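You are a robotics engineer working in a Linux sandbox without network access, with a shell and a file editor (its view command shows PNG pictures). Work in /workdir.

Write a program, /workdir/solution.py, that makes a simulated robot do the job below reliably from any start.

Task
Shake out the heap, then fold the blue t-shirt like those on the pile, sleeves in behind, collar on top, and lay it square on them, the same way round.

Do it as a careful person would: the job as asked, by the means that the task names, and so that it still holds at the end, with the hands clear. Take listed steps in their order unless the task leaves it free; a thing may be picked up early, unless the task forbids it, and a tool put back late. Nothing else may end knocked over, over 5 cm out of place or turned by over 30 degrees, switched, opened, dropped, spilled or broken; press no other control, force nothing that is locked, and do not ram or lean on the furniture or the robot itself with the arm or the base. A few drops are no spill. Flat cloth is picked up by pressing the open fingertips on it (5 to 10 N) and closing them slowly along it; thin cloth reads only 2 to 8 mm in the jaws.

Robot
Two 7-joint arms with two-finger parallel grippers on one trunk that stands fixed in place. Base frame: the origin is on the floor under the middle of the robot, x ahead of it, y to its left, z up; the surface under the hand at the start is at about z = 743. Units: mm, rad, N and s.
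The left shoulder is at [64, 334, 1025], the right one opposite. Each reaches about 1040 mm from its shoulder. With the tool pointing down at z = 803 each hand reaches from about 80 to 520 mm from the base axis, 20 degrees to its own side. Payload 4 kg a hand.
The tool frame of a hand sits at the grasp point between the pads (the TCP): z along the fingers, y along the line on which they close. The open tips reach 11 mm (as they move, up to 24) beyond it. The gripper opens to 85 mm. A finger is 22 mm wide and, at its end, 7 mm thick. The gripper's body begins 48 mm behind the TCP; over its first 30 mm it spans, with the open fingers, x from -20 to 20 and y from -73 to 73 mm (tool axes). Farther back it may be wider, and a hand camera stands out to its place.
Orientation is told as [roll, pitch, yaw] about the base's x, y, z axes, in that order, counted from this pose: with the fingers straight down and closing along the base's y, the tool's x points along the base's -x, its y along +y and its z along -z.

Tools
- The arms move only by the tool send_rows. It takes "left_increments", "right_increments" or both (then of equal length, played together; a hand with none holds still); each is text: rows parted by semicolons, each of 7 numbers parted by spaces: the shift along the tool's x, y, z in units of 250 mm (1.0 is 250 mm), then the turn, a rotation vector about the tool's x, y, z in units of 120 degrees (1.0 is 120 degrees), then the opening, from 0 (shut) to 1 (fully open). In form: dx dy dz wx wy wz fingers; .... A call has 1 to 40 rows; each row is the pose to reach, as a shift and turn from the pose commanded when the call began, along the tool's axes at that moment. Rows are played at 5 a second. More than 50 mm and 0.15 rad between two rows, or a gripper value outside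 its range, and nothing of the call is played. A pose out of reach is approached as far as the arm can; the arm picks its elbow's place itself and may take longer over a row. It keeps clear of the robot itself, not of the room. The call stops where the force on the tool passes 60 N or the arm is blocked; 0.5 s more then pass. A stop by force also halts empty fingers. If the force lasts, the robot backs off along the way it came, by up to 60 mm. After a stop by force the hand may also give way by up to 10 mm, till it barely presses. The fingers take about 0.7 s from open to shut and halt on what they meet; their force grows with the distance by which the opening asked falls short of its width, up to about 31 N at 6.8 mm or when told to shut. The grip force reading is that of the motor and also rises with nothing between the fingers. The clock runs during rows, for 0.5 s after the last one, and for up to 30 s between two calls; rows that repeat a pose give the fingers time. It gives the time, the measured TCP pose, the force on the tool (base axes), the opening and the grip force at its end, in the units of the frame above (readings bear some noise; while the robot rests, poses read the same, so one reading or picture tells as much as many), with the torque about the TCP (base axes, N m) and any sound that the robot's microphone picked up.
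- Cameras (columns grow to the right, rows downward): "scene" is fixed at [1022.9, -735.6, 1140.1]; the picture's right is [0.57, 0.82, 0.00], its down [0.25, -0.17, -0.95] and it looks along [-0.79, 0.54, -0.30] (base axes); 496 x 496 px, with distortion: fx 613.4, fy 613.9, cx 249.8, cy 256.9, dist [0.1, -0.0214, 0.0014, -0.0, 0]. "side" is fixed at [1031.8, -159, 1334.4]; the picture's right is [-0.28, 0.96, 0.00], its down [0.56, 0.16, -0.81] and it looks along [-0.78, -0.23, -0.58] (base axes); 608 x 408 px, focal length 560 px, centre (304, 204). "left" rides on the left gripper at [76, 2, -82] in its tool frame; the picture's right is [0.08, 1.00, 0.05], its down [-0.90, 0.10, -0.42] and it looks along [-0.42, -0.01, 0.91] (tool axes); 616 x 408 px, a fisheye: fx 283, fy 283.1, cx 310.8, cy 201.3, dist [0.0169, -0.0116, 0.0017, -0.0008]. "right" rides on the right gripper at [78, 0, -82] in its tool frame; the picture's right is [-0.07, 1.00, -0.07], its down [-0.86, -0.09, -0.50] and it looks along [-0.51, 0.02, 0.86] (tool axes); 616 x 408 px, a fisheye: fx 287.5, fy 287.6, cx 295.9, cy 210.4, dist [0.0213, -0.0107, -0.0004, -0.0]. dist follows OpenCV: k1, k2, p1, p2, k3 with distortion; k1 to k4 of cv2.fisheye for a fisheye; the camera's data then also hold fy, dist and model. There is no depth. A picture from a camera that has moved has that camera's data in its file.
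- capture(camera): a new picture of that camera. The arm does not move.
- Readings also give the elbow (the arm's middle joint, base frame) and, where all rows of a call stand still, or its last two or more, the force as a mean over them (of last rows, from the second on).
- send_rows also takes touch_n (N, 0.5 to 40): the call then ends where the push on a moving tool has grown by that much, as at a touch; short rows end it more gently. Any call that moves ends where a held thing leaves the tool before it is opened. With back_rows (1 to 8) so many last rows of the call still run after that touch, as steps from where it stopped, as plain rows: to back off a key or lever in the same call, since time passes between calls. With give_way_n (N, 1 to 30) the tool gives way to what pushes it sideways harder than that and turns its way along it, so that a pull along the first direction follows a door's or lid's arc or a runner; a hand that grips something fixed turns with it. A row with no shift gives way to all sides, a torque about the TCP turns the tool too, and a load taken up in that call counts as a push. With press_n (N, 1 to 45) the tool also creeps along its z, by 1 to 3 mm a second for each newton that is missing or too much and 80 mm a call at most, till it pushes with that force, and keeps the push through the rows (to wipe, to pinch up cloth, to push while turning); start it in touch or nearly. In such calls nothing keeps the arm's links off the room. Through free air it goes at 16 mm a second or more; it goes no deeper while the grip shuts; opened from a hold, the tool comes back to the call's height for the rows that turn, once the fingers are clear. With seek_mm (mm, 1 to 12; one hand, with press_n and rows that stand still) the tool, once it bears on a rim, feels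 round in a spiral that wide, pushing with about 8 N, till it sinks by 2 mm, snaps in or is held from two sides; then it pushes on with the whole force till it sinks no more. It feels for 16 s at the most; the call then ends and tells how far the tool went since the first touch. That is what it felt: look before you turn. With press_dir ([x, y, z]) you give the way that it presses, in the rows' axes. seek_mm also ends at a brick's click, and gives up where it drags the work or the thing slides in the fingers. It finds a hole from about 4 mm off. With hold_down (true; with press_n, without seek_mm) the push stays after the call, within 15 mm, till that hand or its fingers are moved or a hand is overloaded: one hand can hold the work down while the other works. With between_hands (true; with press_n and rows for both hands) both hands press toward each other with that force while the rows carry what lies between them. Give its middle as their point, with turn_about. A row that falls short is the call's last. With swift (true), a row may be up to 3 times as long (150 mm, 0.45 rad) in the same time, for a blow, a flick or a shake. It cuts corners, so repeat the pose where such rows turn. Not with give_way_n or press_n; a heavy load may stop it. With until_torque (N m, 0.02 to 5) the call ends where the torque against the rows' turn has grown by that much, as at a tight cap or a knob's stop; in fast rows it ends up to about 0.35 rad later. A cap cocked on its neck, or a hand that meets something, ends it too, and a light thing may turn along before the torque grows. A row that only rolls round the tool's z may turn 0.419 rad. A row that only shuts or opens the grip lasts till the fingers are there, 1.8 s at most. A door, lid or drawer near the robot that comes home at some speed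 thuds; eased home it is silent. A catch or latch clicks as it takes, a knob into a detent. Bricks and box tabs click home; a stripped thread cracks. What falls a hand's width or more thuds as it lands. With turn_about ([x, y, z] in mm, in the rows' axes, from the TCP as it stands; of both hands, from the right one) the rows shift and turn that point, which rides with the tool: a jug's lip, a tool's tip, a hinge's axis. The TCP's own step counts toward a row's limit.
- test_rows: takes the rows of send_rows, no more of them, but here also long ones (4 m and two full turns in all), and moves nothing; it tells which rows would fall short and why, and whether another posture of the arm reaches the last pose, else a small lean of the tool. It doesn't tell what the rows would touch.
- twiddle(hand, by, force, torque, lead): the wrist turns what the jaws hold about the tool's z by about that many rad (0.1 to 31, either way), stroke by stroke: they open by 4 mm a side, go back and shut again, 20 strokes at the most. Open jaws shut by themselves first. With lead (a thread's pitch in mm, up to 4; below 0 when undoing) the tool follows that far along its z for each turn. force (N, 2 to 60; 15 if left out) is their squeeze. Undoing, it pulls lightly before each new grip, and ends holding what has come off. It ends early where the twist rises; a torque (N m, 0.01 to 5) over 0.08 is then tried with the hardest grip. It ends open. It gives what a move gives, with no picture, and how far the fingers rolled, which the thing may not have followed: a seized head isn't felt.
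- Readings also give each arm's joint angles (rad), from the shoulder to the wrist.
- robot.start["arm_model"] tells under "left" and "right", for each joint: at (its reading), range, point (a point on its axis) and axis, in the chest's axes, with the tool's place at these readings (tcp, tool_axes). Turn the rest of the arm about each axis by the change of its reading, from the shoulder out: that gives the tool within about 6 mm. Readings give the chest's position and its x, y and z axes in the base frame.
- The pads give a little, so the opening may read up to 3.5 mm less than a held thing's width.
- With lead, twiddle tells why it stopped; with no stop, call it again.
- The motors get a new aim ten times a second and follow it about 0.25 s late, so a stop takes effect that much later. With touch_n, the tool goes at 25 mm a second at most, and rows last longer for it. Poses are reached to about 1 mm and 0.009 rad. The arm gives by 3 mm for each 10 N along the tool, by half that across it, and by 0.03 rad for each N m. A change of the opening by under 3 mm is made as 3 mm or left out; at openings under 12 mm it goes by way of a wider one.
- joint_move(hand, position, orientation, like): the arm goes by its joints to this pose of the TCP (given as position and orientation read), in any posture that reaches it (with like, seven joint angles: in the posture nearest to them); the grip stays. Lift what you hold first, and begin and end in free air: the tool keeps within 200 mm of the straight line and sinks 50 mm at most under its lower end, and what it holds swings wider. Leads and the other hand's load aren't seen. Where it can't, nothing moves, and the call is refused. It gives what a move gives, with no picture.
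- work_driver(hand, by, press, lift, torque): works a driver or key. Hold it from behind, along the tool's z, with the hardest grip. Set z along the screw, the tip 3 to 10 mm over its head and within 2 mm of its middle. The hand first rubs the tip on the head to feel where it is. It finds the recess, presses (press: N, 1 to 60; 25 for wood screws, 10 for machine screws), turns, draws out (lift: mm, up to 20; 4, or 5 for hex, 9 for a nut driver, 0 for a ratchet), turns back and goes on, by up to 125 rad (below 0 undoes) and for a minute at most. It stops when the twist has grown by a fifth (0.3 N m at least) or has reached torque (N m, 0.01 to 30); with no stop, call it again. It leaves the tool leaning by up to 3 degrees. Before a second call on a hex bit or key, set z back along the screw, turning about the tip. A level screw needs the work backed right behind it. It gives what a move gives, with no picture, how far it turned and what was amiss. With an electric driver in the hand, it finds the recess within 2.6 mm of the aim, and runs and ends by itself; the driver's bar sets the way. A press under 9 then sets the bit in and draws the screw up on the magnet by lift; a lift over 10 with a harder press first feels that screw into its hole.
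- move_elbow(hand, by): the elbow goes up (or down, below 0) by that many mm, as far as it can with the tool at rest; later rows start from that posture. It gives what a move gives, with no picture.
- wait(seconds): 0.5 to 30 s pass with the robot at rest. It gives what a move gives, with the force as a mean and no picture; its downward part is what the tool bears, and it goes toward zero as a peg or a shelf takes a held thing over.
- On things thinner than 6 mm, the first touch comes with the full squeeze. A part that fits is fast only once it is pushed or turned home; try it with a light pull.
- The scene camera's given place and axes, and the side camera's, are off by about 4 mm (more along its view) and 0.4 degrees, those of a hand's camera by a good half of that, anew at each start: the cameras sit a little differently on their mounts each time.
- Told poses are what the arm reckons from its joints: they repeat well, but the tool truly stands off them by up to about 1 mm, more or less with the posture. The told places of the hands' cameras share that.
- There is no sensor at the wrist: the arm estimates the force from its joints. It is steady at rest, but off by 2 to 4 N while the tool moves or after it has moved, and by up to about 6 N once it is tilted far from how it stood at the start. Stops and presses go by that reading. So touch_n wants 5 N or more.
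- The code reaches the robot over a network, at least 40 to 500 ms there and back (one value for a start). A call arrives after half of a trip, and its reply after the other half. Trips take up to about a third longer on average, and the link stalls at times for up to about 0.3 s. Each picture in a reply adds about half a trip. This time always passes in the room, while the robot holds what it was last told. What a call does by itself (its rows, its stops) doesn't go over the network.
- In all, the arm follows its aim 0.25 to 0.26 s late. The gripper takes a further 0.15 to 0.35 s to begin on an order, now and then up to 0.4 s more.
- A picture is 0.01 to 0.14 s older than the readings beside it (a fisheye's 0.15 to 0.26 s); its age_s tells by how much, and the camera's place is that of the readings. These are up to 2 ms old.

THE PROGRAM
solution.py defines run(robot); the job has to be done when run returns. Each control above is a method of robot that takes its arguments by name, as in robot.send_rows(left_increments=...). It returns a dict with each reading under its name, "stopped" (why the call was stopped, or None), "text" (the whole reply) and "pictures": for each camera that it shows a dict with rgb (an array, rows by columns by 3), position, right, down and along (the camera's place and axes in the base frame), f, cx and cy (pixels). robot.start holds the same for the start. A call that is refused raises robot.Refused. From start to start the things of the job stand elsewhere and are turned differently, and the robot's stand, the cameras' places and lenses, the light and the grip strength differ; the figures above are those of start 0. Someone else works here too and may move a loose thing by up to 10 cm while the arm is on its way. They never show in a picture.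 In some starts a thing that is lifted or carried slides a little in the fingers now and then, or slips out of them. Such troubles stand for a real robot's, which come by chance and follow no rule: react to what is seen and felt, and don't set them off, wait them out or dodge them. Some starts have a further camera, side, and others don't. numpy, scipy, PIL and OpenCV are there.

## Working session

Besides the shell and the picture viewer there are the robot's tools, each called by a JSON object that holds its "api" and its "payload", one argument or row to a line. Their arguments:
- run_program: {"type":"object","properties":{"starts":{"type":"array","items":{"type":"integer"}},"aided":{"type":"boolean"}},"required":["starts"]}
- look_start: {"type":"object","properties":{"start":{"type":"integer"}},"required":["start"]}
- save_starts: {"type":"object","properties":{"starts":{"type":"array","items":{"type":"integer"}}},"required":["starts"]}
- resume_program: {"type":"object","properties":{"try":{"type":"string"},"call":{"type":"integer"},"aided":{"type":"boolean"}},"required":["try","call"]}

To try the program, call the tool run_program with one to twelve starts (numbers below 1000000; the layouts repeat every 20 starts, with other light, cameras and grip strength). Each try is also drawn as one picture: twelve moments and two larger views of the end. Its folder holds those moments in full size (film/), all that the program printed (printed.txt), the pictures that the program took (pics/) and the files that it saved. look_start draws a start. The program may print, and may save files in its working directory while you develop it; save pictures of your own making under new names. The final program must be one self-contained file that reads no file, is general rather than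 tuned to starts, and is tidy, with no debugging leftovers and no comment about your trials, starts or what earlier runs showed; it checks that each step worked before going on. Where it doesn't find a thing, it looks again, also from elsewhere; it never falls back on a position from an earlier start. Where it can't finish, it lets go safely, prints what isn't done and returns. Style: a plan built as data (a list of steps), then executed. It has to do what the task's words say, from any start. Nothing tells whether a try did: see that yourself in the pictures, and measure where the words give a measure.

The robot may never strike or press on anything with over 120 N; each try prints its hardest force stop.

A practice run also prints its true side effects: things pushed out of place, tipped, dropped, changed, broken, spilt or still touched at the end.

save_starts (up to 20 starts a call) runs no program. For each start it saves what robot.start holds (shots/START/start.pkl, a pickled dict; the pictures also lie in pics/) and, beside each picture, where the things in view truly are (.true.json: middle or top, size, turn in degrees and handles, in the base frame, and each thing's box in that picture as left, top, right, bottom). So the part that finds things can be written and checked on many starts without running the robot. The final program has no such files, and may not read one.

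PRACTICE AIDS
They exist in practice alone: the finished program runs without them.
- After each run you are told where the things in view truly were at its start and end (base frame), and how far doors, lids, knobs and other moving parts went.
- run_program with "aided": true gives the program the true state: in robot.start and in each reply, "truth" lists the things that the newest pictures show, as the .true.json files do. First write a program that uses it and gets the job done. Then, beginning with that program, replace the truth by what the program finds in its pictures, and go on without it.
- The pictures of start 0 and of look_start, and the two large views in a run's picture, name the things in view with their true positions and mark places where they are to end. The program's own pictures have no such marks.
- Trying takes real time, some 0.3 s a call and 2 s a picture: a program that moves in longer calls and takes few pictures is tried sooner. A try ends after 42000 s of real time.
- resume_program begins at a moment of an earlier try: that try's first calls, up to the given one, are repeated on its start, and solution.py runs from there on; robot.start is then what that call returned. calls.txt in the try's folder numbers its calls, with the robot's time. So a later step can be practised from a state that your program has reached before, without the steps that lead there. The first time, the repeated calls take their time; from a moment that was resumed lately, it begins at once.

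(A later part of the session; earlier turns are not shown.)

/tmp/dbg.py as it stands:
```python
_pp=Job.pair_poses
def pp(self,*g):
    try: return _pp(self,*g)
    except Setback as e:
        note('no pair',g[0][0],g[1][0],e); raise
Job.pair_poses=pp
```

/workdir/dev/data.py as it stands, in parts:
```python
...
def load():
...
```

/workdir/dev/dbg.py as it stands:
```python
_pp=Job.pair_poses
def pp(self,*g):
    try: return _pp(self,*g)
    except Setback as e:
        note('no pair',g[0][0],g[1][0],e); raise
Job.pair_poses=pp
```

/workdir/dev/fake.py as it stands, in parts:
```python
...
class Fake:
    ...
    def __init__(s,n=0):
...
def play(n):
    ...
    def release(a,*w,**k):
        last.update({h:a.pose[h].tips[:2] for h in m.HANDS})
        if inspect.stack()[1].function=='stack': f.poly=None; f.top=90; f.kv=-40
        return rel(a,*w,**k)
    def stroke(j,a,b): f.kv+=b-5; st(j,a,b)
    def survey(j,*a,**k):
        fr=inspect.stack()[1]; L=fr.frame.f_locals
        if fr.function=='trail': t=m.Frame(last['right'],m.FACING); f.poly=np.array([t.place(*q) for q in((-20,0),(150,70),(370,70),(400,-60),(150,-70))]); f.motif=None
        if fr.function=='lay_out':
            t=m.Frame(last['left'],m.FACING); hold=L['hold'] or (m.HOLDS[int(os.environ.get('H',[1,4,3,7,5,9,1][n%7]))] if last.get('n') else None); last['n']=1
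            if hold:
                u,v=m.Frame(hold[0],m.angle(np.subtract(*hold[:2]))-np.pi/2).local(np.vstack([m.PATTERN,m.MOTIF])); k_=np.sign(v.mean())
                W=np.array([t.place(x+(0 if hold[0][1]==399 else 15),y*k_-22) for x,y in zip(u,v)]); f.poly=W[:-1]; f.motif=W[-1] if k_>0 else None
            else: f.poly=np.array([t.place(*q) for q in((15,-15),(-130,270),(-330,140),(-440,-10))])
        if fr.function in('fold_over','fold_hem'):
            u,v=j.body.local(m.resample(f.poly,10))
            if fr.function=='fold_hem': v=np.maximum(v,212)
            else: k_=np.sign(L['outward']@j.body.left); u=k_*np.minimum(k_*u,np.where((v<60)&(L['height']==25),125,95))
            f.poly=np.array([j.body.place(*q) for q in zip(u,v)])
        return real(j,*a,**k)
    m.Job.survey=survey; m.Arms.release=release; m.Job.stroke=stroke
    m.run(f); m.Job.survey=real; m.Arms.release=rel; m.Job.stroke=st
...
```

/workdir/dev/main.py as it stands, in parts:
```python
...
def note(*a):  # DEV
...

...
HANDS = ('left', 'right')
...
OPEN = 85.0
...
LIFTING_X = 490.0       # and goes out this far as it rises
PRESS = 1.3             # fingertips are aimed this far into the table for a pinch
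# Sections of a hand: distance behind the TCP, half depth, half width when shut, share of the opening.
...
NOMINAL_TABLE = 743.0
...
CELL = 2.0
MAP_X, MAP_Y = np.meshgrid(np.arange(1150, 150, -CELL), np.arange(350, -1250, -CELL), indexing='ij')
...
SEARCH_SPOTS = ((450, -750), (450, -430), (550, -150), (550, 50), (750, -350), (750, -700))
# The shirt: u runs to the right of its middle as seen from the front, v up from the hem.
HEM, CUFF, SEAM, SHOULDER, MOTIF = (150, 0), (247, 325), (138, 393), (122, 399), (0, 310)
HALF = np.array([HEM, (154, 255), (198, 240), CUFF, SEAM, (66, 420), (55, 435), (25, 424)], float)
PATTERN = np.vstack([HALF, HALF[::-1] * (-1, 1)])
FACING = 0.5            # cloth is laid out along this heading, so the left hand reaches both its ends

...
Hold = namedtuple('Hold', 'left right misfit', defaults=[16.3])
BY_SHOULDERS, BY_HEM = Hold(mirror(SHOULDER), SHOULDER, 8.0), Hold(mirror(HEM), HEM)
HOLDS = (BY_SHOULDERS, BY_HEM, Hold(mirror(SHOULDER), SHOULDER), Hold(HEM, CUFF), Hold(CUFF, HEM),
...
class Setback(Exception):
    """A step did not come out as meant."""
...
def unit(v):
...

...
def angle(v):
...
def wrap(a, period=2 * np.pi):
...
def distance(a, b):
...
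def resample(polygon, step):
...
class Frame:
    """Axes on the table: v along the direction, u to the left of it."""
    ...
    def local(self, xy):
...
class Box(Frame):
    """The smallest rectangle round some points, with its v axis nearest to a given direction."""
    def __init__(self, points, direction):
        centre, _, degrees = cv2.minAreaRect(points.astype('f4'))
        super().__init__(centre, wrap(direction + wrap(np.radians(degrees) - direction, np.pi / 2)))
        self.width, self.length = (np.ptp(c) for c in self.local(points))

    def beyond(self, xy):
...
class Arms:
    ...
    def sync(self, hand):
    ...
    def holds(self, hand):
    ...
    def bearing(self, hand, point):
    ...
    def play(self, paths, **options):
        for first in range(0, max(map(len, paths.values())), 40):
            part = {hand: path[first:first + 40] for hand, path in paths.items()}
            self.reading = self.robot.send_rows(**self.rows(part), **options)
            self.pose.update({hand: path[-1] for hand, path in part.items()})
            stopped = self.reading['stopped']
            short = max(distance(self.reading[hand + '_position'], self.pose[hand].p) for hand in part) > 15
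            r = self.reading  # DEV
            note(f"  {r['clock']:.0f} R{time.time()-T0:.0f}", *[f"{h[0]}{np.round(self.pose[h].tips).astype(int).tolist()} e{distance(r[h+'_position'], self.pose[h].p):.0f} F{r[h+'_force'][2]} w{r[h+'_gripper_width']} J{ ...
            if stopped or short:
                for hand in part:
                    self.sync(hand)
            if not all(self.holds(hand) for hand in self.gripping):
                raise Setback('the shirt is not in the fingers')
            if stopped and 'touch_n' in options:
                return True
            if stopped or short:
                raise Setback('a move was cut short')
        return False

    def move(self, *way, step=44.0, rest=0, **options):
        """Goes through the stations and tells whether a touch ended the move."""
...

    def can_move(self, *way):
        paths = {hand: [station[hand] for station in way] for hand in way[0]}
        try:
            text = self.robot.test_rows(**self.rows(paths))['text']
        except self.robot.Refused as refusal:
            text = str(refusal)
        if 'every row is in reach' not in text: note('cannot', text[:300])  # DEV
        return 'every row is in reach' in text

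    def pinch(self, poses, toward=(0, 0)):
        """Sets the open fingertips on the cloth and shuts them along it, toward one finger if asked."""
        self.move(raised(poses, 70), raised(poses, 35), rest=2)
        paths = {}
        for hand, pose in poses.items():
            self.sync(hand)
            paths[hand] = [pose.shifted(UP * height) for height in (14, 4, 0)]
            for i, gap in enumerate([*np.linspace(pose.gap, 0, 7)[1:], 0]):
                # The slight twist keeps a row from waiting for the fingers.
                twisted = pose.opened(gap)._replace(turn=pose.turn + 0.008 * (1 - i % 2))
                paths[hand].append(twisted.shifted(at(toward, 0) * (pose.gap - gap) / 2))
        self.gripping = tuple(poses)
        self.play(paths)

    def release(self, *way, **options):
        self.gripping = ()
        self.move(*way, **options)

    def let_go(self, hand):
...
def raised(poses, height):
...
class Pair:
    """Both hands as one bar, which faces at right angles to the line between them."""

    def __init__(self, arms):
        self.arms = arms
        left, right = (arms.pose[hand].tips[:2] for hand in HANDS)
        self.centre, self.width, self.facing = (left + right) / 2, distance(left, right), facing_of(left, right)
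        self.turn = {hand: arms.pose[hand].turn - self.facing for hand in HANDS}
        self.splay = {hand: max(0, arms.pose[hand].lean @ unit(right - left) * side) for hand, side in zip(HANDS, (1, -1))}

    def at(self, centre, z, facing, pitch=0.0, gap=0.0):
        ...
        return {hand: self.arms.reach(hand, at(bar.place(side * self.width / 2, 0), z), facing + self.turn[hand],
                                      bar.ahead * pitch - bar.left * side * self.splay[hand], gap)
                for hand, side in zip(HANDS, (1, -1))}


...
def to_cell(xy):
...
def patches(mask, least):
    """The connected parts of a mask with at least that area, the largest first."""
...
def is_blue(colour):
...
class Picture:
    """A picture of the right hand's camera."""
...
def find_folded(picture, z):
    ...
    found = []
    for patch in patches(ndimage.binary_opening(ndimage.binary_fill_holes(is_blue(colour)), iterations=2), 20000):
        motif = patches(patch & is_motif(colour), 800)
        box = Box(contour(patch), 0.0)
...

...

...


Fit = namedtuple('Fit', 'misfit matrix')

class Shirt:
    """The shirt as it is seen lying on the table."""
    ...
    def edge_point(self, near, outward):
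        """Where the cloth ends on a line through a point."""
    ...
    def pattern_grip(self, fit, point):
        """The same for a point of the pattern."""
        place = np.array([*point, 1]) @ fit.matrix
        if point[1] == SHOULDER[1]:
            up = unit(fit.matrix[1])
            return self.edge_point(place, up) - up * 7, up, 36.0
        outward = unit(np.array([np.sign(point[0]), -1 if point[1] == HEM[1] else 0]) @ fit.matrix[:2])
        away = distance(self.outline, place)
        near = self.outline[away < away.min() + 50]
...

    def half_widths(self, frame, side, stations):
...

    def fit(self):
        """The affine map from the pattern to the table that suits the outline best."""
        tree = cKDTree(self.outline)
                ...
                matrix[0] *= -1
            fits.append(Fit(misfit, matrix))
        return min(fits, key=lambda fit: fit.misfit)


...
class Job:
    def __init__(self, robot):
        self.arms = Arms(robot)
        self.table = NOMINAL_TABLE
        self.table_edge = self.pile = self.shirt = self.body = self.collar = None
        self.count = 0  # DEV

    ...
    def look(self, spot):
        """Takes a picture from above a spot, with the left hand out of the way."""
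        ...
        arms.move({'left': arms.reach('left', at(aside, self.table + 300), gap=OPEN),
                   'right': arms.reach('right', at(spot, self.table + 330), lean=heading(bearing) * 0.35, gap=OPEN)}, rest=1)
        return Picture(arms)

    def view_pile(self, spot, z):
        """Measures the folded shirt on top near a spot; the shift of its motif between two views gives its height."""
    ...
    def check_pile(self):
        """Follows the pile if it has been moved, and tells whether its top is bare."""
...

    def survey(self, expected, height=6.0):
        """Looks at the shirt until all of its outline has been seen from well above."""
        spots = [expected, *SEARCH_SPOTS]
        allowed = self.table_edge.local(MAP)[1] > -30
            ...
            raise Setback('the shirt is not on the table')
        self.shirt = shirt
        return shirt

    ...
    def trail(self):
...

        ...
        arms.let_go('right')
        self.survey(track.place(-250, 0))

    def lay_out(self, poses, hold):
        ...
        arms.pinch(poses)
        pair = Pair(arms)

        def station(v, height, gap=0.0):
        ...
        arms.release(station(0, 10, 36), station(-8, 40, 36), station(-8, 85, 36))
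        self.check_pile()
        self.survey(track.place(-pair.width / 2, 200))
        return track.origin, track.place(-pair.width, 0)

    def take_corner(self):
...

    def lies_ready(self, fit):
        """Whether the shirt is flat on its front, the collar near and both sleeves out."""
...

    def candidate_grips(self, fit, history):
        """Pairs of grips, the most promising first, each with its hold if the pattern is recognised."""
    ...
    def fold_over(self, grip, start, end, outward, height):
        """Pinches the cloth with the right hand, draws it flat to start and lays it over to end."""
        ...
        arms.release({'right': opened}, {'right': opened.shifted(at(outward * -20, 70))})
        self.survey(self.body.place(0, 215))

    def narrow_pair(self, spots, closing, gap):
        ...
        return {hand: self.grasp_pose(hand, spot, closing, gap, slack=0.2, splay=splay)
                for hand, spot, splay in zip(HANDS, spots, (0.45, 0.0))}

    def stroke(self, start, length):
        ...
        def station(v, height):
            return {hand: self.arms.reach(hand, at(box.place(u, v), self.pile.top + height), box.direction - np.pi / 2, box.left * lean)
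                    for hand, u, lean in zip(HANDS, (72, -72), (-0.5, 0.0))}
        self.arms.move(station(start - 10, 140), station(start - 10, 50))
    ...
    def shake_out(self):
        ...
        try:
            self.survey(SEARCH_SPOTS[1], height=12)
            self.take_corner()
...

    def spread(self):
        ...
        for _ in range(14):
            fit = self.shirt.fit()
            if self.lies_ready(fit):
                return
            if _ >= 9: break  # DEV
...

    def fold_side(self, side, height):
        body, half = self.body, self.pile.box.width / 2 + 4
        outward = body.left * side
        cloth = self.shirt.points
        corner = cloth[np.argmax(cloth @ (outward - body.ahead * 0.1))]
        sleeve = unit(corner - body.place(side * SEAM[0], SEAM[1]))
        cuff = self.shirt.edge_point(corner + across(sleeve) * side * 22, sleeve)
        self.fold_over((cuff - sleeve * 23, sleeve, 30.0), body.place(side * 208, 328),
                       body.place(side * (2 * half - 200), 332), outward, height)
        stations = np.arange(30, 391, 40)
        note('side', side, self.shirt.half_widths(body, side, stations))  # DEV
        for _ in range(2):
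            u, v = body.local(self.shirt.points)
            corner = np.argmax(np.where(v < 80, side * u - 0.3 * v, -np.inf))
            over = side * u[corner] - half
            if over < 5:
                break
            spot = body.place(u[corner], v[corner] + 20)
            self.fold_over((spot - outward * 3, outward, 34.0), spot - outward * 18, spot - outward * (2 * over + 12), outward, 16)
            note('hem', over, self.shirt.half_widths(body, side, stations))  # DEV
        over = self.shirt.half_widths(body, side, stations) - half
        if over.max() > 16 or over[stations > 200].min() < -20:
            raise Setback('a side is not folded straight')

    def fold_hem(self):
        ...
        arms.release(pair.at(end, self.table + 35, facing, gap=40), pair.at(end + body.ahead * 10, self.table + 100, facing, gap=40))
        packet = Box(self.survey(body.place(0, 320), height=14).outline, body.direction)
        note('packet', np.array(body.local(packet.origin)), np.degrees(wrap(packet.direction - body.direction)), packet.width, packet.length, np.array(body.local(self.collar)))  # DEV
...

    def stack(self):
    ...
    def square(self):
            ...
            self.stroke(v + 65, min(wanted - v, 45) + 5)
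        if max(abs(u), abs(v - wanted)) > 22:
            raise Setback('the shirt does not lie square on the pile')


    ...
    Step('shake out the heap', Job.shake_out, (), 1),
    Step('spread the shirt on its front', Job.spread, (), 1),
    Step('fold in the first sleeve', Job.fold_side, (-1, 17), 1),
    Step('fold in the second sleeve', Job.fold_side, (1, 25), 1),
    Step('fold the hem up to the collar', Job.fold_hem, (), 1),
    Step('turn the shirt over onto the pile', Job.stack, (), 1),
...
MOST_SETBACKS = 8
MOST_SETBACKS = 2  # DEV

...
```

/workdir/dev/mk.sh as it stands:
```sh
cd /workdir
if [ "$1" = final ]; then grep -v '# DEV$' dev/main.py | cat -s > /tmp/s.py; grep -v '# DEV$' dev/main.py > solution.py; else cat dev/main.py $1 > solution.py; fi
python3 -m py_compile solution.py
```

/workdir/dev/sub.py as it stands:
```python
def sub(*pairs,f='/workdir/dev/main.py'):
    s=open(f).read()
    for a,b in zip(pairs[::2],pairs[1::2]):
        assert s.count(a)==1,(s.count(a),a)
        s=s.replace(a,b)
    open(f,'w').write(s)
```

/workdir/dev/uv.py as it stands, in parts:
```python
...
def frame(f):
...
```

```bash
cd /workdir/dev && cp main.py main_017.py && python3 - <<'E'
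from sub import sub
sub("""    def fit(self):
""","""    def find_collar(self, matrix):
        \"\"\"The frame in which the pattern's collar and shoulders best match the outline, and their mean miss.\"\"\"
        top = resample(PATTERN, 4)
        top = top[top[:, 1] > 405] - NECK
        miss = np.ones(MAP_X.shape)
        miss[to_cell(self.outline)] = 0
        miss = np.minimum(ndimage.distance_transform_edt(miss) * CELL, 12)
        near = self.outline[np.argsort(distance(self.outline, np.array([*NECK, 1]) @ matrix))[:70]]
        found = []
        for direction in angle(matrix[1]) + np.arange(-0.4, 0.41, 0.04):
            axes = Frame((0, 0), direction)
            spots = np.vstack([near + axes.ahead * v for v in range(-6, 7, 2)])
            mean = miss[to_cell(spots[:, None] + top @ np.array([axes.left, axes.ahead]))].mean(1)
            found.append((mean.min(), Frame(spots[mean.argmin()], direction)))
        return min(found, key=lambda entry: entry[0])

    def fit(self):
""",
"HEM, CUFF, SEAM, SHOULDER, MOTIF = (150, 0), (247, 325), (138, 393), (122, 399), (0, 310)",
"HEM, CUFF, SEAM, SHOULDER, NECK, MOTIF = (150, 0), (247, 325), (138, 393), (122, 399), (0, 424), (0, 310)")
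E
cd ..; python3 dev/data.py 006 016; cat > dev/t9.py <<'E'
import sys; sys.path.insert(0,'/workdir/dev')
from data import load
import main as M, numpy as np
from main import *
for k,(mask,colour,t) in load().items():
    s=M.Shirt(mask,colour.astype(float))
    if s.openness<0.7 or k[:3] in('010','011','012') and k[-2:]>'02': continue
    f=s.fit()
    if f.misfit>16.3: continue
    m,c=s.find_collar(f.matrix); N=np.array(t['neck'][:2])
    g=Frame(np.array([*NECK,1])@f.matrix,angle(f.matrix[1]))
    print(f'{m:3.1f} {k} m{f.misfit:4.1f}',"%3d %3d"%c.local(N),'was',"%3d"%g.local(N)[0])
E
python3 dev/t9.py | sort -n | paste - - -
```

```text
306
1.1 017_56/10 m10.1   4   4 was -14	1.2 017_40/06 m 4.5   0   2 was   6	1.2 017_40/07 m 4.1  -2   2 was  -4
1.2 017_50/07 m 5.5   0   3 was  -7	1.3 016_24/18 m11.6   0  -3 was  -9	1.3 017_41/08 m 3.4  -1  -1 was   0
1.3 017_47/12 m 3.6   2  -1 was  12	1.3 017_50/05 m 5.8   8   0 was  13	1.3 017_50/09 m 3.8   0   0 was   5
1.3 017_56/08 m 3.7   8   3 was   7	1.3 017_56/11 m10.5   2   3 was  -9	1.4 006_0/04 m 3.6  -3  -3 was   0
1.5 006_4/05 m 5.9  -3   1 was   0	1.5 017_49/05 m10.2   0   0 was  18	1.5 017_56/09 m 3.9   6   2 was   7
1.6 006_11/05 m 3.7   0  -3 was   0	1.6 006_2/05 m 8.8  -3   4 was -27	1.6 012_11/01 m 6.7   5   4 was   3
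1.7 010_11/01 m 6.7   0   5 was   4	1.7 017_40/05 m 6.5   7  -2 was  -1	1.7 017_50/17 m 4.8  -1  -1 was   8
1.7 017_56/07 m 3.8 -10  -4 was  -6	1.8 006_7/05 m 8.3  -2   0 was   3	1.8 011_11/01 m 6.8   5   4 was   3
1.8 016_24/21 m12.2 -26   0 was -38	1.8 017_47/09 m 4.6  -8   6 was  -5	1.8 017_47/10 m 5.0  -7   4 was  -2
1.8 017_47/11 m 5.7   3   3 was  10	1.8 017_50/08 m 6.1   2   0 was   9	1.9 016_24/07 m 9.8   4  -1 was  43
1.9 017_51/05 m 4.1  -2  -3 was  -1	1.9 017_51/08 m 8.8   0   5 was -31	2.0 006_3/04 m 9.7  -9   3 was  -2
2.0 016_23/10 m 6.8  -4   0 was   3	2.0 017_47/08 m 5.9   0   5 was  -7	2.0 017_50/06 m12.1  -1   0 was -34
2.0 017_50/15 m 6.6   4   0 was  -9	2.1 006_6/04 m 6.9  -7   4 was   2	2.1 012_11/02 m 3.9   0   4 was   3
2.1 017_41/06 m 4.8  -3  -5 was   1	2.1 017_56/06 m 6.7  -9  -2 was -17	2.2 010_11/02 m 2.1  -4   4 was   0
2.2 016_24/06 m 9.2  -2   0 was -38	2.2 017_45/07 m 8.2   0  -3 was   0	2.2 017_51/06 m 5.7   0  -7 was   8
2.3 016_21/08 m13.6  -8   4 was -10	2.3 016_22/10 m 6.0   0  -1 was   0	2.3 017_50/10 m 7.8   2   0 was   0
2.4 017_41/07 m 4.3  -2   0 was   0	2.5 006_19/05 m14.7  -3   4 was   3	2.5 006_2/04 m10.9 -93 -13 was -28
2.5 011_11/02 m 2.8  -5   3 was   0	2.5 016_30/10 m14.9  -1   0 was -10	2.5 017_50/18 m 6.8  -1   0 was  -8
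2.6 016_21/06 m 9.9  -4   1 was -47	2.6 017_41/09 m11.9  -6  -1 was -19	2.7 017_50/21 m 8.1   0  -1 was  -5
2.8 017_41/10 m10.1  -6   0 was -17	2.8 017_49/07 m 9.1 -99 -15 was -44	2.9 016_21/07 m11.6 -94  -6 was -32
2.9 017_49/08 m10.3 -99 -14 was -36	3.0 016_22/09 m 6.2  -3  -3 was   1	3.0 016_24/05 m10.0 -95 -13 was -27
3.0 016_36/05 m 9.9 -100 -25 was -41	3.0 017_51/07 m 3.8  -3   2 was  -2	3.1 017_45/08 m 4.0  -2   0 was  -3
3.1 017_56/05 m13.7   4  -1 was -23	3.2 016_22/08 m 9.5 -18   0 was -13	3.2 016_24/08 m 9.1 -10 -15 was   6
3.2 016_24/09 m11.0  85 -35 was  97	3.2 016_24/22 m10.3 -26   0 was -33	3.2 017_41/05 m 5.3   5  -3 was  10
3.5 016_21/05 m 6.0  12   0 was   3	3.7 017_50/16 m 5.8  -1   3 was  16	3.7 017_50/22 m 8.2  93 -18 was  23
3.8 016_24/20 m 6.5  92  -5 was  23	3.9 006_4/04 m 9.7 -15  -1 was  -8	3.9 017_49/06 m 4.6  -9   3 was -12
4.0 006_5/05 m14.0 -90 -13 was -28	4.0 016_22/07 m15.0 -115 -32 was -56	4.0 016_23/09 m 9.6 -104 -33 was -38
4.0 016_24/19 m13.3 -59 -13 was  -4	4.1 017_50/20 m 9.8  -1  -1 was  -7	4.2 016_36/06 m12.8 -33 -43 was  35
4.3 006_1/05 m 7.9  73 -23 was  16	4.3 006_7/04 m 9.6 -81 -29 was -13	4.3 016_36/07 m10.6 -33 -24 was  16
4.3 017_50/19 m 9.4 105 -49 was  33	4.3 017_53/06 m 6.7  61  -4 was  -2	4.6 006_6/05 m10.1 -59 -97 was   1
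4.6 016_23/06 m 9.8  -5  -4 was -16	4.6 016_30/11 m13.8  24 -42 was  38	4.9 016_23/05 m10.6 -41  -2 was  14
5.1 016_36/15 m13.3  20 -49 was -48	5.4 016_36/14 m12.2   1 -66 was -74	5.9 016_23/08 m12.8  15 -51 was -50
6.2 016_21/09 m14.4 -78  -5 was -15		
```

```bash
cd /workdir/dev && python3 - <<'E'
from sub import sub
sub("""        near = self.outline[np.argsort(distance(self.outline, np.array([*NECK, 1]) @ matrix))[:70]]
""","""        guess = np.array([*NECK, 1]) @ matrix
        near = self.outline[np.argsort(distance(self.outline, guess))[:70]]
""","""axes.ahead]))].mean(1)
""","""axes.ahead]))].mean(1)
            mean += (distance(spots, guess) / 40) ** 2
""")
E
cd ..; python3 dev/t9.py | sort -n | awk '{printf "%s %s %s %s %s|", $1,$(NF-4),$(NF-3),$(NF-2),$NF} NR%8==0{print ""}'
```

```text
1.2 4.1 -2 2 -4|1.2 5.5 0 3 -7|1.3 m11.6 0 -3 -9|1.3 4.5 0 2 6|1.3 3.4 -1 -1 0|1.3 5.8 8 0 13|1.3 3.8 0 0 5|1.3 3.7 8 3 7|
1.3 m10.1 4 4 -14|1.4 3.6 -3 -3 0|1.4 3.6 2 -1 12|1.4 m10.5 2 3 -9|1.5 5.9 -3 1 0|1.5 3.9 6 2 7|1.6 6.7 5 4 3|1.7 3.7 0 -3 0|
1.7 6.7 0 5 4|1.7 4.8 -1 -1 8|1.7 3.8 -10 -4 -6|1.8 8.3 -2 0 3|1.8 6.8 5 4 3|1.8 6.5 7 -2 -1|1.8 4.6 -8 6 -5|1.8 5.0 -7 4 -2|
1.8 5.7 3 3 10|1.8 m10.2 0 0 18|1.8 6.1 2 0 9|1.9 8.8 -3 4 -27|1.9 m12.2 -26 0 -38|1.9 4.1 -2 -3 -1|2.0 6.8 -4 0 3|2.0 5.9 0 5 -7|
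2.1 9.7 -9 3 -2|2.1 3.9 0 4 3|2.1 4.8 -3 -5 1|2.1 6.6 0 0 -9|2.1 6.7 -9 -2 -17|2.2 6.9 -3 5 2|2.2 2.1 -4 4 0|2.2 8.2 0 -3 0|
2.3 m13.6 -8 4 -10|2.3 6.0 0 -1 0|2.3 7.8 2 0 0|2.3 5.7 5 -7 8|2.4 4.3 -2 0 0|2.5 m14.7 -3 4 3|2.5 2.8 -5 3 0|2.5 8.8 0 5 -31|
2.6 m14.9 -1 0 -10|2.6 m12.1 -1 0 -34|2.6 6.8 -1 0 -8|2.7 8.1 0 -1 -5|2.8 m11.9 -6 -1 -19|2.9 9.2 -8 0 -38|2.9 9.8 4 -1 43|2.9 m10.1 -6 0 -17|
3.0 6.2 -1 -3 1|3.0 3.8 -3 2 -2|3.1 4.0 -2 0 -3|3.2 9.5 -18 0 -13|3.2 5.3 5 -3 10|3.3 m10.3 -26 0 -33|3.4 9.1 -8 -14 6|3.6 6.0 7 1 3|
3.6 m11.6 -7 4 -32|3.6 m11.0 85 -35 97|3.6 m13.7 -7 1 -23|3.7 9.9 -11 1 -47|3.8 m10.3 -4 0 -36|3.9 9.7 -15 -1 -8|3.9 5.8 -1 3 16|4.0 6.5 15 -1 23|
4.0 4.6 -9 3 -12|4.2 9.1 -2 2 -44|4.2 9.8 -1 -1 -7|4.3 8.2 -1 -12 23|4.5 m10.9 8 6 -28|4.5 m14.0 -11 6 -28|4.6 9.8 -5 -4 -16|4.6 m13.8 24 -42 38|
4.7 7.9 36 -12 16|4.7 6.7 1 -3 -2|5.0 m10.6 26 -24 16|5.1 m10.0 -18 -8 -27|5.2 9.9 -96 -22 -41|5.3 m10.1 -16 -102 1|5.3 9.6 23 -18 -13|5.3 m15.0 -21 0 -56|
5.5 m12.8 41 -39 35|5.5 9.4 49 -30 33|5.9 m13.3 -59 -13 -4|6.1 9.6 -90 -27 -38|6.3 m10.6 5 -11 14|6.7 m13.3 20 -49 -48|7.2 m14.4 -4 -3 -15|7.3 m12.8 -25 -28 -50|
7.7 m12.2 1 -66 -74|
```

```bash
cd /workdir/dev && python3 - <<'E'
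from sub import sub
sub("Fit = namedtuple('Fit', 'misfit matrix')","Fit = namedtuple('Fit', 'misfit matrix collar')",
"best match the outline, and their mean miss.","best match the outline.",
"        return min(found, key=lambda entry: entry[0])\n","        return min(found, key=lambda entry: entry[0])[1]\n",
"""            fits.append(Fit(misfit, matrix))
        return min(fits, key=lambda fit: fit.misfit)
""","""            fits.append((misfit, matrix))
        misfit, matrix = min(fits, key=lambda entry: entry[0])
        return Fit(misfit, matrix, self.find_collar(matrix))
""",
"""        place = np.array([*point, 1]) @ fit.matrix
        if point[1] == SHOULDER[1]:
            up = unit(fit.matrix[1])
            return self.edge_point(place, up) - up * 7, up, 36.0
""","""        if point[1] == SHOULDER[1]:
            up = fit.collar.ahead
            return self.edge_point(fit.collar.place(0, point[1] - NECK[1]) + unit(fit.matrix[0]) * point[0], up) - up * 9, up, 38.0
        place = np.array([*point, 1]) @ fit.matrix
""",
"SHOULDER, 8.0), Hold","SHOULDER, 9.0), Hold",
# pair splay
"""    def __init__(self, arms):
        self.arms = arms
        left, right""","""    def __init__(self, arms, splay=0.0):
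        self.arms, self.splay = arms, {'left': splay, 'right': 0.0}
        left, right""",
"""        self.splay = {hand: max(0, arms.pose[hand].lean @ unit(right - left) * side) for hand, side in zip(HANDS, (1, -1))}
""","",
"bar.ahead * pitch - bar.left * side * self.splay[hand], gap)","bar.ahead * pitch - bar.left * self.splay[hand], gap)",
"zip(HANDS, spots, (0.45, 0.0))","zip(HANDS, spots, (SPLAY, 0.0))",
"""        pair = Pair(arms)
        start, end""","""        pair = Pair(arms, SPLAY)
        start, end""",
"""        pair = Pair(arms)
        fold =""","""        pair = Pair(arms, SPLAY)
        fold =""",
"(72, -72), (-0.5, 0.0))","(72, -72), (-SPLAY, 0.0))",
"PRESS = 1.3 ","SPLAY = 0.48            # the left hand leans away by this much where the hands work close together\nPRESS = 1.3 ",
# untwist
"""    def can_move(self""","""    def untwist(self, hand):
        \"\"\"Brings an arm whose wrist has flipped over back into its usual posture.\"\"\"
        if self.reading[hand + '_joint angles'][5] < 0:
            usual = [-self.bearing(hand, self.pose[hand].p), 0.2, 0.0, 1.6, 0.0, 1.3, 0.0]
            self.reading = self.robot.joint_move(hand=hand, position=self.reading[hand + '_position'],
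                                                 orientation=self.reading[hand + '_orientation'], like=usual)
            note('untwist', hand, self.reading[hand + '_joint angles'], self.reading['stopped'])  # DEV
            self.sync(hand)

    def can_move(self""",
"""gap=OPEN)}, rest=1)
        return Picture(arms)""","""gap=OPEN)}, rest=1)
        for hand in HANDS:
            arms.untwist(hand)
        return Picture(arms)""",
"J{r[h+'_joint angles'][6]:.1f}","J{r[h+'_joint angles'][2]:.1f},{r[h+'_joint angles'][5]:.1f},{r[h+'_joint angles'][6]:.1f}",
# folded finder
"""    for patch in patches(ndimage.binary_opening(ndimage.binary_fill_holes(is_blue(colour)), iterations=2), 20000):
""","""    cloth = ndimage.binary_fill_holes(ndimage.binary_closing(is_blue(colour), iterations=5))
    for patch in patches(ndimage.binary_opening(cloth, iterations=2), 20000):
""",
# failed pinch
"""        self.gripping = tuple(poses)
        self.play(paths)
""","""        self.play(paths)
        if not all(self.holds(hand) for hand in poses):
            self.move(raised(poses, 4), raised(poses, 70))
            raise Setback('the fingers missed the cloth')
        self.gripping = tuple(poses)
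""",
"""        self.survey(track.place(-250, 0))
""","""        self.expected = track.place(-250, 0)
""",
"""        self.check_pile()
        self.survey(track.place(-pair.width / 2, 200))
""","""        self.expected = track.place(-pair.width / 2, 200)
""",
"""    def survey(self, expected, height=6.0):""","""    def survey(self, height=6.0):""",
"spots = [expected, *SEARCH_SPOTS]","spots = [self.expected, *SEARCH_SPOTS]",
"""        self.shirt = shirt
        return shirt""","""        self.shirt, self.expected = shirt, shirt.centre
        return shirt""",
"self.survey(self.body.place(0, 215))","self.survey()",
"""        packet = Box(self.survey(body.place(0, 320), height=14).outline""","""        self.expected = body.place(0, 320)
        packet = Box(self.survey(height=14).outline""",
"self.survey(SEARCH_SPOTS[1], height=12)","self.survey(height=12)",
"""        self.table = NOMINAL_TABLE
""","""        self.table, self.expected = NOMINAL_TABLE, SEARCH_SPOTS[1]
""",
"""            fit = self.shirt.fit()
            if self.lies_ready(fit):
""","""            self.check_pile()
            fit = self.survey().fit()
            if self.lies_ready(fit, [hold for hold, _ in history].count(BY_SHOULDERS)):
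""")
s=open('main.py').read()
a=s.index("    def lies_ready(self"); b=s.index("    def candidate_grips(")
s=s[:a]+'''    def lies_ready(self, fit, tries):
        """Whether the shirt is flat on its front, the collar near and both sleeves out."""
        shirt = self.shirt
        up = unit(fit.matrix[1])
        body = Frame(np.array([0, 200, 1]) @ fit.matrix, angle(up))
        aside, ahead = body.local(fit.collar.origin)
        self.body = Frame(body.place(aside / 2, ahead - NECK[1]), body.direction)
        hem, waist, sleeve = np.minimum(*(shirt.half_widths(self.body, side, (30, 200, SLEEVE_GRIP)) for side in (1, -1)))
        note('fit', self.count, fit.misfit, shirt.openness, shirt.face_up, np.degrees(angle(-up)), aside, hem, waist, sleeve)  # DEV
        return (fit.misfit < 4.7 + 0.3 * tries and abs(aside) < 7 + 2 * tries and shirt.openness > 0.9 and not shirt.face_up
                and abs(wrap(angle(-up) - FACING)) < 0.25 and min(hem, waist) > 135 and sleeve > 182)

'''+s[b:]
a=s.index("    def fold_side(self"); b=s.index("        over = self.shirt.half_widths(body, side, stations) - half")
s=s[:a]+'''    def fold_side(self, side, height):
        body, half = self.body, self.pile.box.width / 2 + 3
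        outward = body.left * side
        spot = self.shirt.edge_point(body.place(side * 200, SLEEVE_GRIP), outward) - outward * 23
        out = side * body.local(spot)[0]
        # A sleeve that lies short has some slack, which the fold takes up.
        taut = out + 0.2 * (CUFF[0] - 27 - out)
        self.fold_over((spot, unit(outward - body.ahead * 0.25), 30.0), body.place(side * (taut - 8), SLEEVE_GRIP + 6),
                       body.place(side * (2 * half + 16 - taut), SLEEVE_GRIP + 10), outward, height)
        stations = np.arange(30, 391, 40)
        note('side', side, out, self.shirt.half_widths(body, side, stations))  # DEV
        for _ in range(2):
            u, v = body.local(self.shirt.points)
            corner = np.argmax(np.where(v < 170, side * u - 0.3 * v, -np.inf))
            over = side * u[corner] - half
            if over < 8:
                break
            spot = self.shirt.edge_point(body.place(u[corner], v[corner] + 20), outward)
            self.fold_over((spot - outward * 4, outward, 34.0), spot - outward * 18,
                           body.place(side * max(half - over - 14, 42), 20), outward, 16)
            note('hem', over, self.shirt.half_widths(body, side, stations))  # DEV
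'''+s[b:]
open('main.py','w').write(s)
sub("FACING = 0.5 ","SLEEVE_GRIP = 316       # the v at which a sleeve is taken to be folded in\nFACING = 0.5 ",
"Job.spread, (), 1)","Job.spread, (), 2)","(-1, 17), 1)","(-1, 17), 2)","(1, 25), 1)","(1, 25), 2)","Job.fold_hem, (), 1)","Job.fold_hem, (), 2)",
"""        if max(abs(u), abs(v - wanted)) > 22:""","""        note('overhang', box.beyond(seen.box.points).max())  # DEV
        if max(abs(u), abs(v - wanted)) > 20 or box.beyond(seen.box.points).max() > 16:""",
"""        self.width, self.length = (np.ptp(c) for c in self.local(points))
""","""        self.points = points
        self.width, self.length = (np.ptp(c) for c in self.local(points))
""")
E
grep -n "inspect\|fr.function" fake.py | cut -c1-80
```

```text
2:import pickle, json, numpy as np, sys, os, importlib.util, inspect, cv2
57:        if inspect.stack()[1].function=='stack': f.poly=None; f.top=90; f.kv=
61:        fr=inspect.stack()[1]; L=fr.frame.f_locals
62:        if fr.function=='trail': t=m.Frame(last['right'],m.FACING); f.poly=np
63:        if fr.function=='lay_out':
69:        if fr.function in('fold_over','fold_hem'):
71:            if fr.function=='fold_hem': v=np.maximum(v,212)
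```

```bash
cd /workdir/dev && python3 - <<'E'
from sub import sub
sub("self.move(raised(poses, 4), raised(poses, 70))","self.move({hand: self.pose[hand]._replace(gap=pose.gap) for hand, pose in poses.items()}, raised(poses, 70))")
sub("""        if inspect.stack()[1].function=='stack': f.poly=None; f.top=90; f.kv=-40
        return rel(a,*w,**k)
    def stroke(j,a,b): f.kv+=b-5; st(j,a,b)
    def survey(j,*a,**k):
        fr=inspect.stack()[1]; L=fr.frame.f_locals
""","""        S=inspect.stack(); fr=S[2] if S[1].function=='let_go' else S[1]
        if fr.function=='stack': f.poly=None; f.top=90; f.kv=-40
        change(fr)
        return rel(a,*w,**k)
    def stroke(j,a,b): f.kv+=b-5; st(j,a,b)
    def change(fr):
        L=fr.frame.f_locals; j=L['self']
""","""        return real(j,*a,**k)
    m.Job.survey=survey; ""","    ",f='fake.py')
E
cd ..; sh dev/mk.sh dev/dbg.py; (timeout 550 python3 dev/fake.py 0 1 3 5 7 & timeout 550 python3 dev/fake.py 10 11 13 14 16; wait) 2>&1 | tail -30
cat > /tmp/u.py <<'E'
def run(robot):
    j=Job(robot); a=j.arms
    j.look((450,-430))
    for h in HANDS:
        q=list(a.reading[h+'_joint angles']); print(q)
        q[2]=-1.2; q[4]=-2.4; q[5]=-q[5]; q[6]=2.4
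        a.reading=robot.joint_move(hand=h,position=a.reading[h+'_position'],orientation=a.reading[h+'_orientation'],like=q)
        print(a.reading['clock'],a.reading[h+'_joint angles'])
        j.look((550,-100))
        print(a.reading['clock'],a.reading[h+'_joint angles'],a.pose[h])
E
sh dev/mk.sh /tmp/u.py
```

```text
0 The shirt lies folded on the pile.
1 The shirt lies folded on the pile.
3 The shirt lies folded on the pile.
5 The shirt lies folded on the pile.
7 The shirt lies folded on the pile.
10 The shirt lies folded on the pile.
11 The shirt lies folded on the pile.
13 The shirt lies folded on the pile.
14 The shirt lies folded on the pile.
16 The shirt lies folded on the pile.
```

{"api": "run_program", "payload": {
  "starts": [40],
  "aided": true
}}

```text
start 40: the program ran to its end; ended at 56 s after 10 calls; force stops 0; side effects: none; picture: runs/018_start40/film.png
truly, at the start (base frame, mm): blue t-shirt middle [583.0, -373.0, 770.0], its own corners (two of the hem, then the upper outer ends) [[632.0, -416.0, 744.0], [644.0, -325.0, 744.0], [629.0, -288.0, 744.0], [587.0, -466.0, 744.0]], the middle of its top edge [503.0, -310.0, 744.0], 20% lying open; folded blue t-shirt middle [521.0, -49.0, 782.0], turned -111.0 degrees; folded blue t-shirt middle [527.0, -47.0, 761.0], turned -113.0 degrees; pile board middle [525.0, -48.0, 747.0], turned -112.0 degrees
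truly, at the end (base frame, mm): blue t-shirt middle [583.0, -373.0, 770.0], its own corners (two of the hem, then the upper outer ends) [[632.0, -416.0, 744.0], [644.0, -325.0, 744.0], [629.0, -288.0, 744.0], [587.0, -466.0, 744.0]], the middle of its top edge [503.0, -310.0, 744.0], 20% lying open; folded blue t-shirt middle [521.0, -49.0, 782.0], turned -111.0 degrees; folded blue t-shirt middle [527.0, -47.0, 761.0], turned -113.0 degrees; pile board middle [525.0, -48.0, 747.0], turned -112.0 degrees
[0.595, 0.264, 0.67, 1.576, -0.164, 1.361, 0.188]
17.9 [-0.602, 0.394, -1.002, 1.534, -2.805, -1.4, 2.82]
33.0 [0.052, 0.241, -0.04, 1.557, 0.009, 1.347, 0.01] Pose(p=array([ 463.6,  294.3, 1053.2]), lean=array([-0., -0.]), turn=-0.10258865358312635, gap=85.0)
[0.763, 0.199, 0.415, 1.574, -0.129, 1.038, 0.131]
43.6 [-0.34, 0.37, -1.096, 1.541, -2.69, -1.1, 2.784]
55.4 [0.075, 0.227, -0.447, 1.553, 0.122, 1.033, -0.084] Pose(p=array([ 510. , -118.5, 1087.1]), lean=array([0.3, 0.2]), turn=0.4558339285527833, gap=85.0)
```

```bash
cd /workdir; sed -i 's/^MOST_SETBACKS = 2  # DEV/MOST_SETBACKS = 3  # DEV/' dev/main.py; sh dev/mk.sh dev/dbg.py
```

```text
(no output)
```

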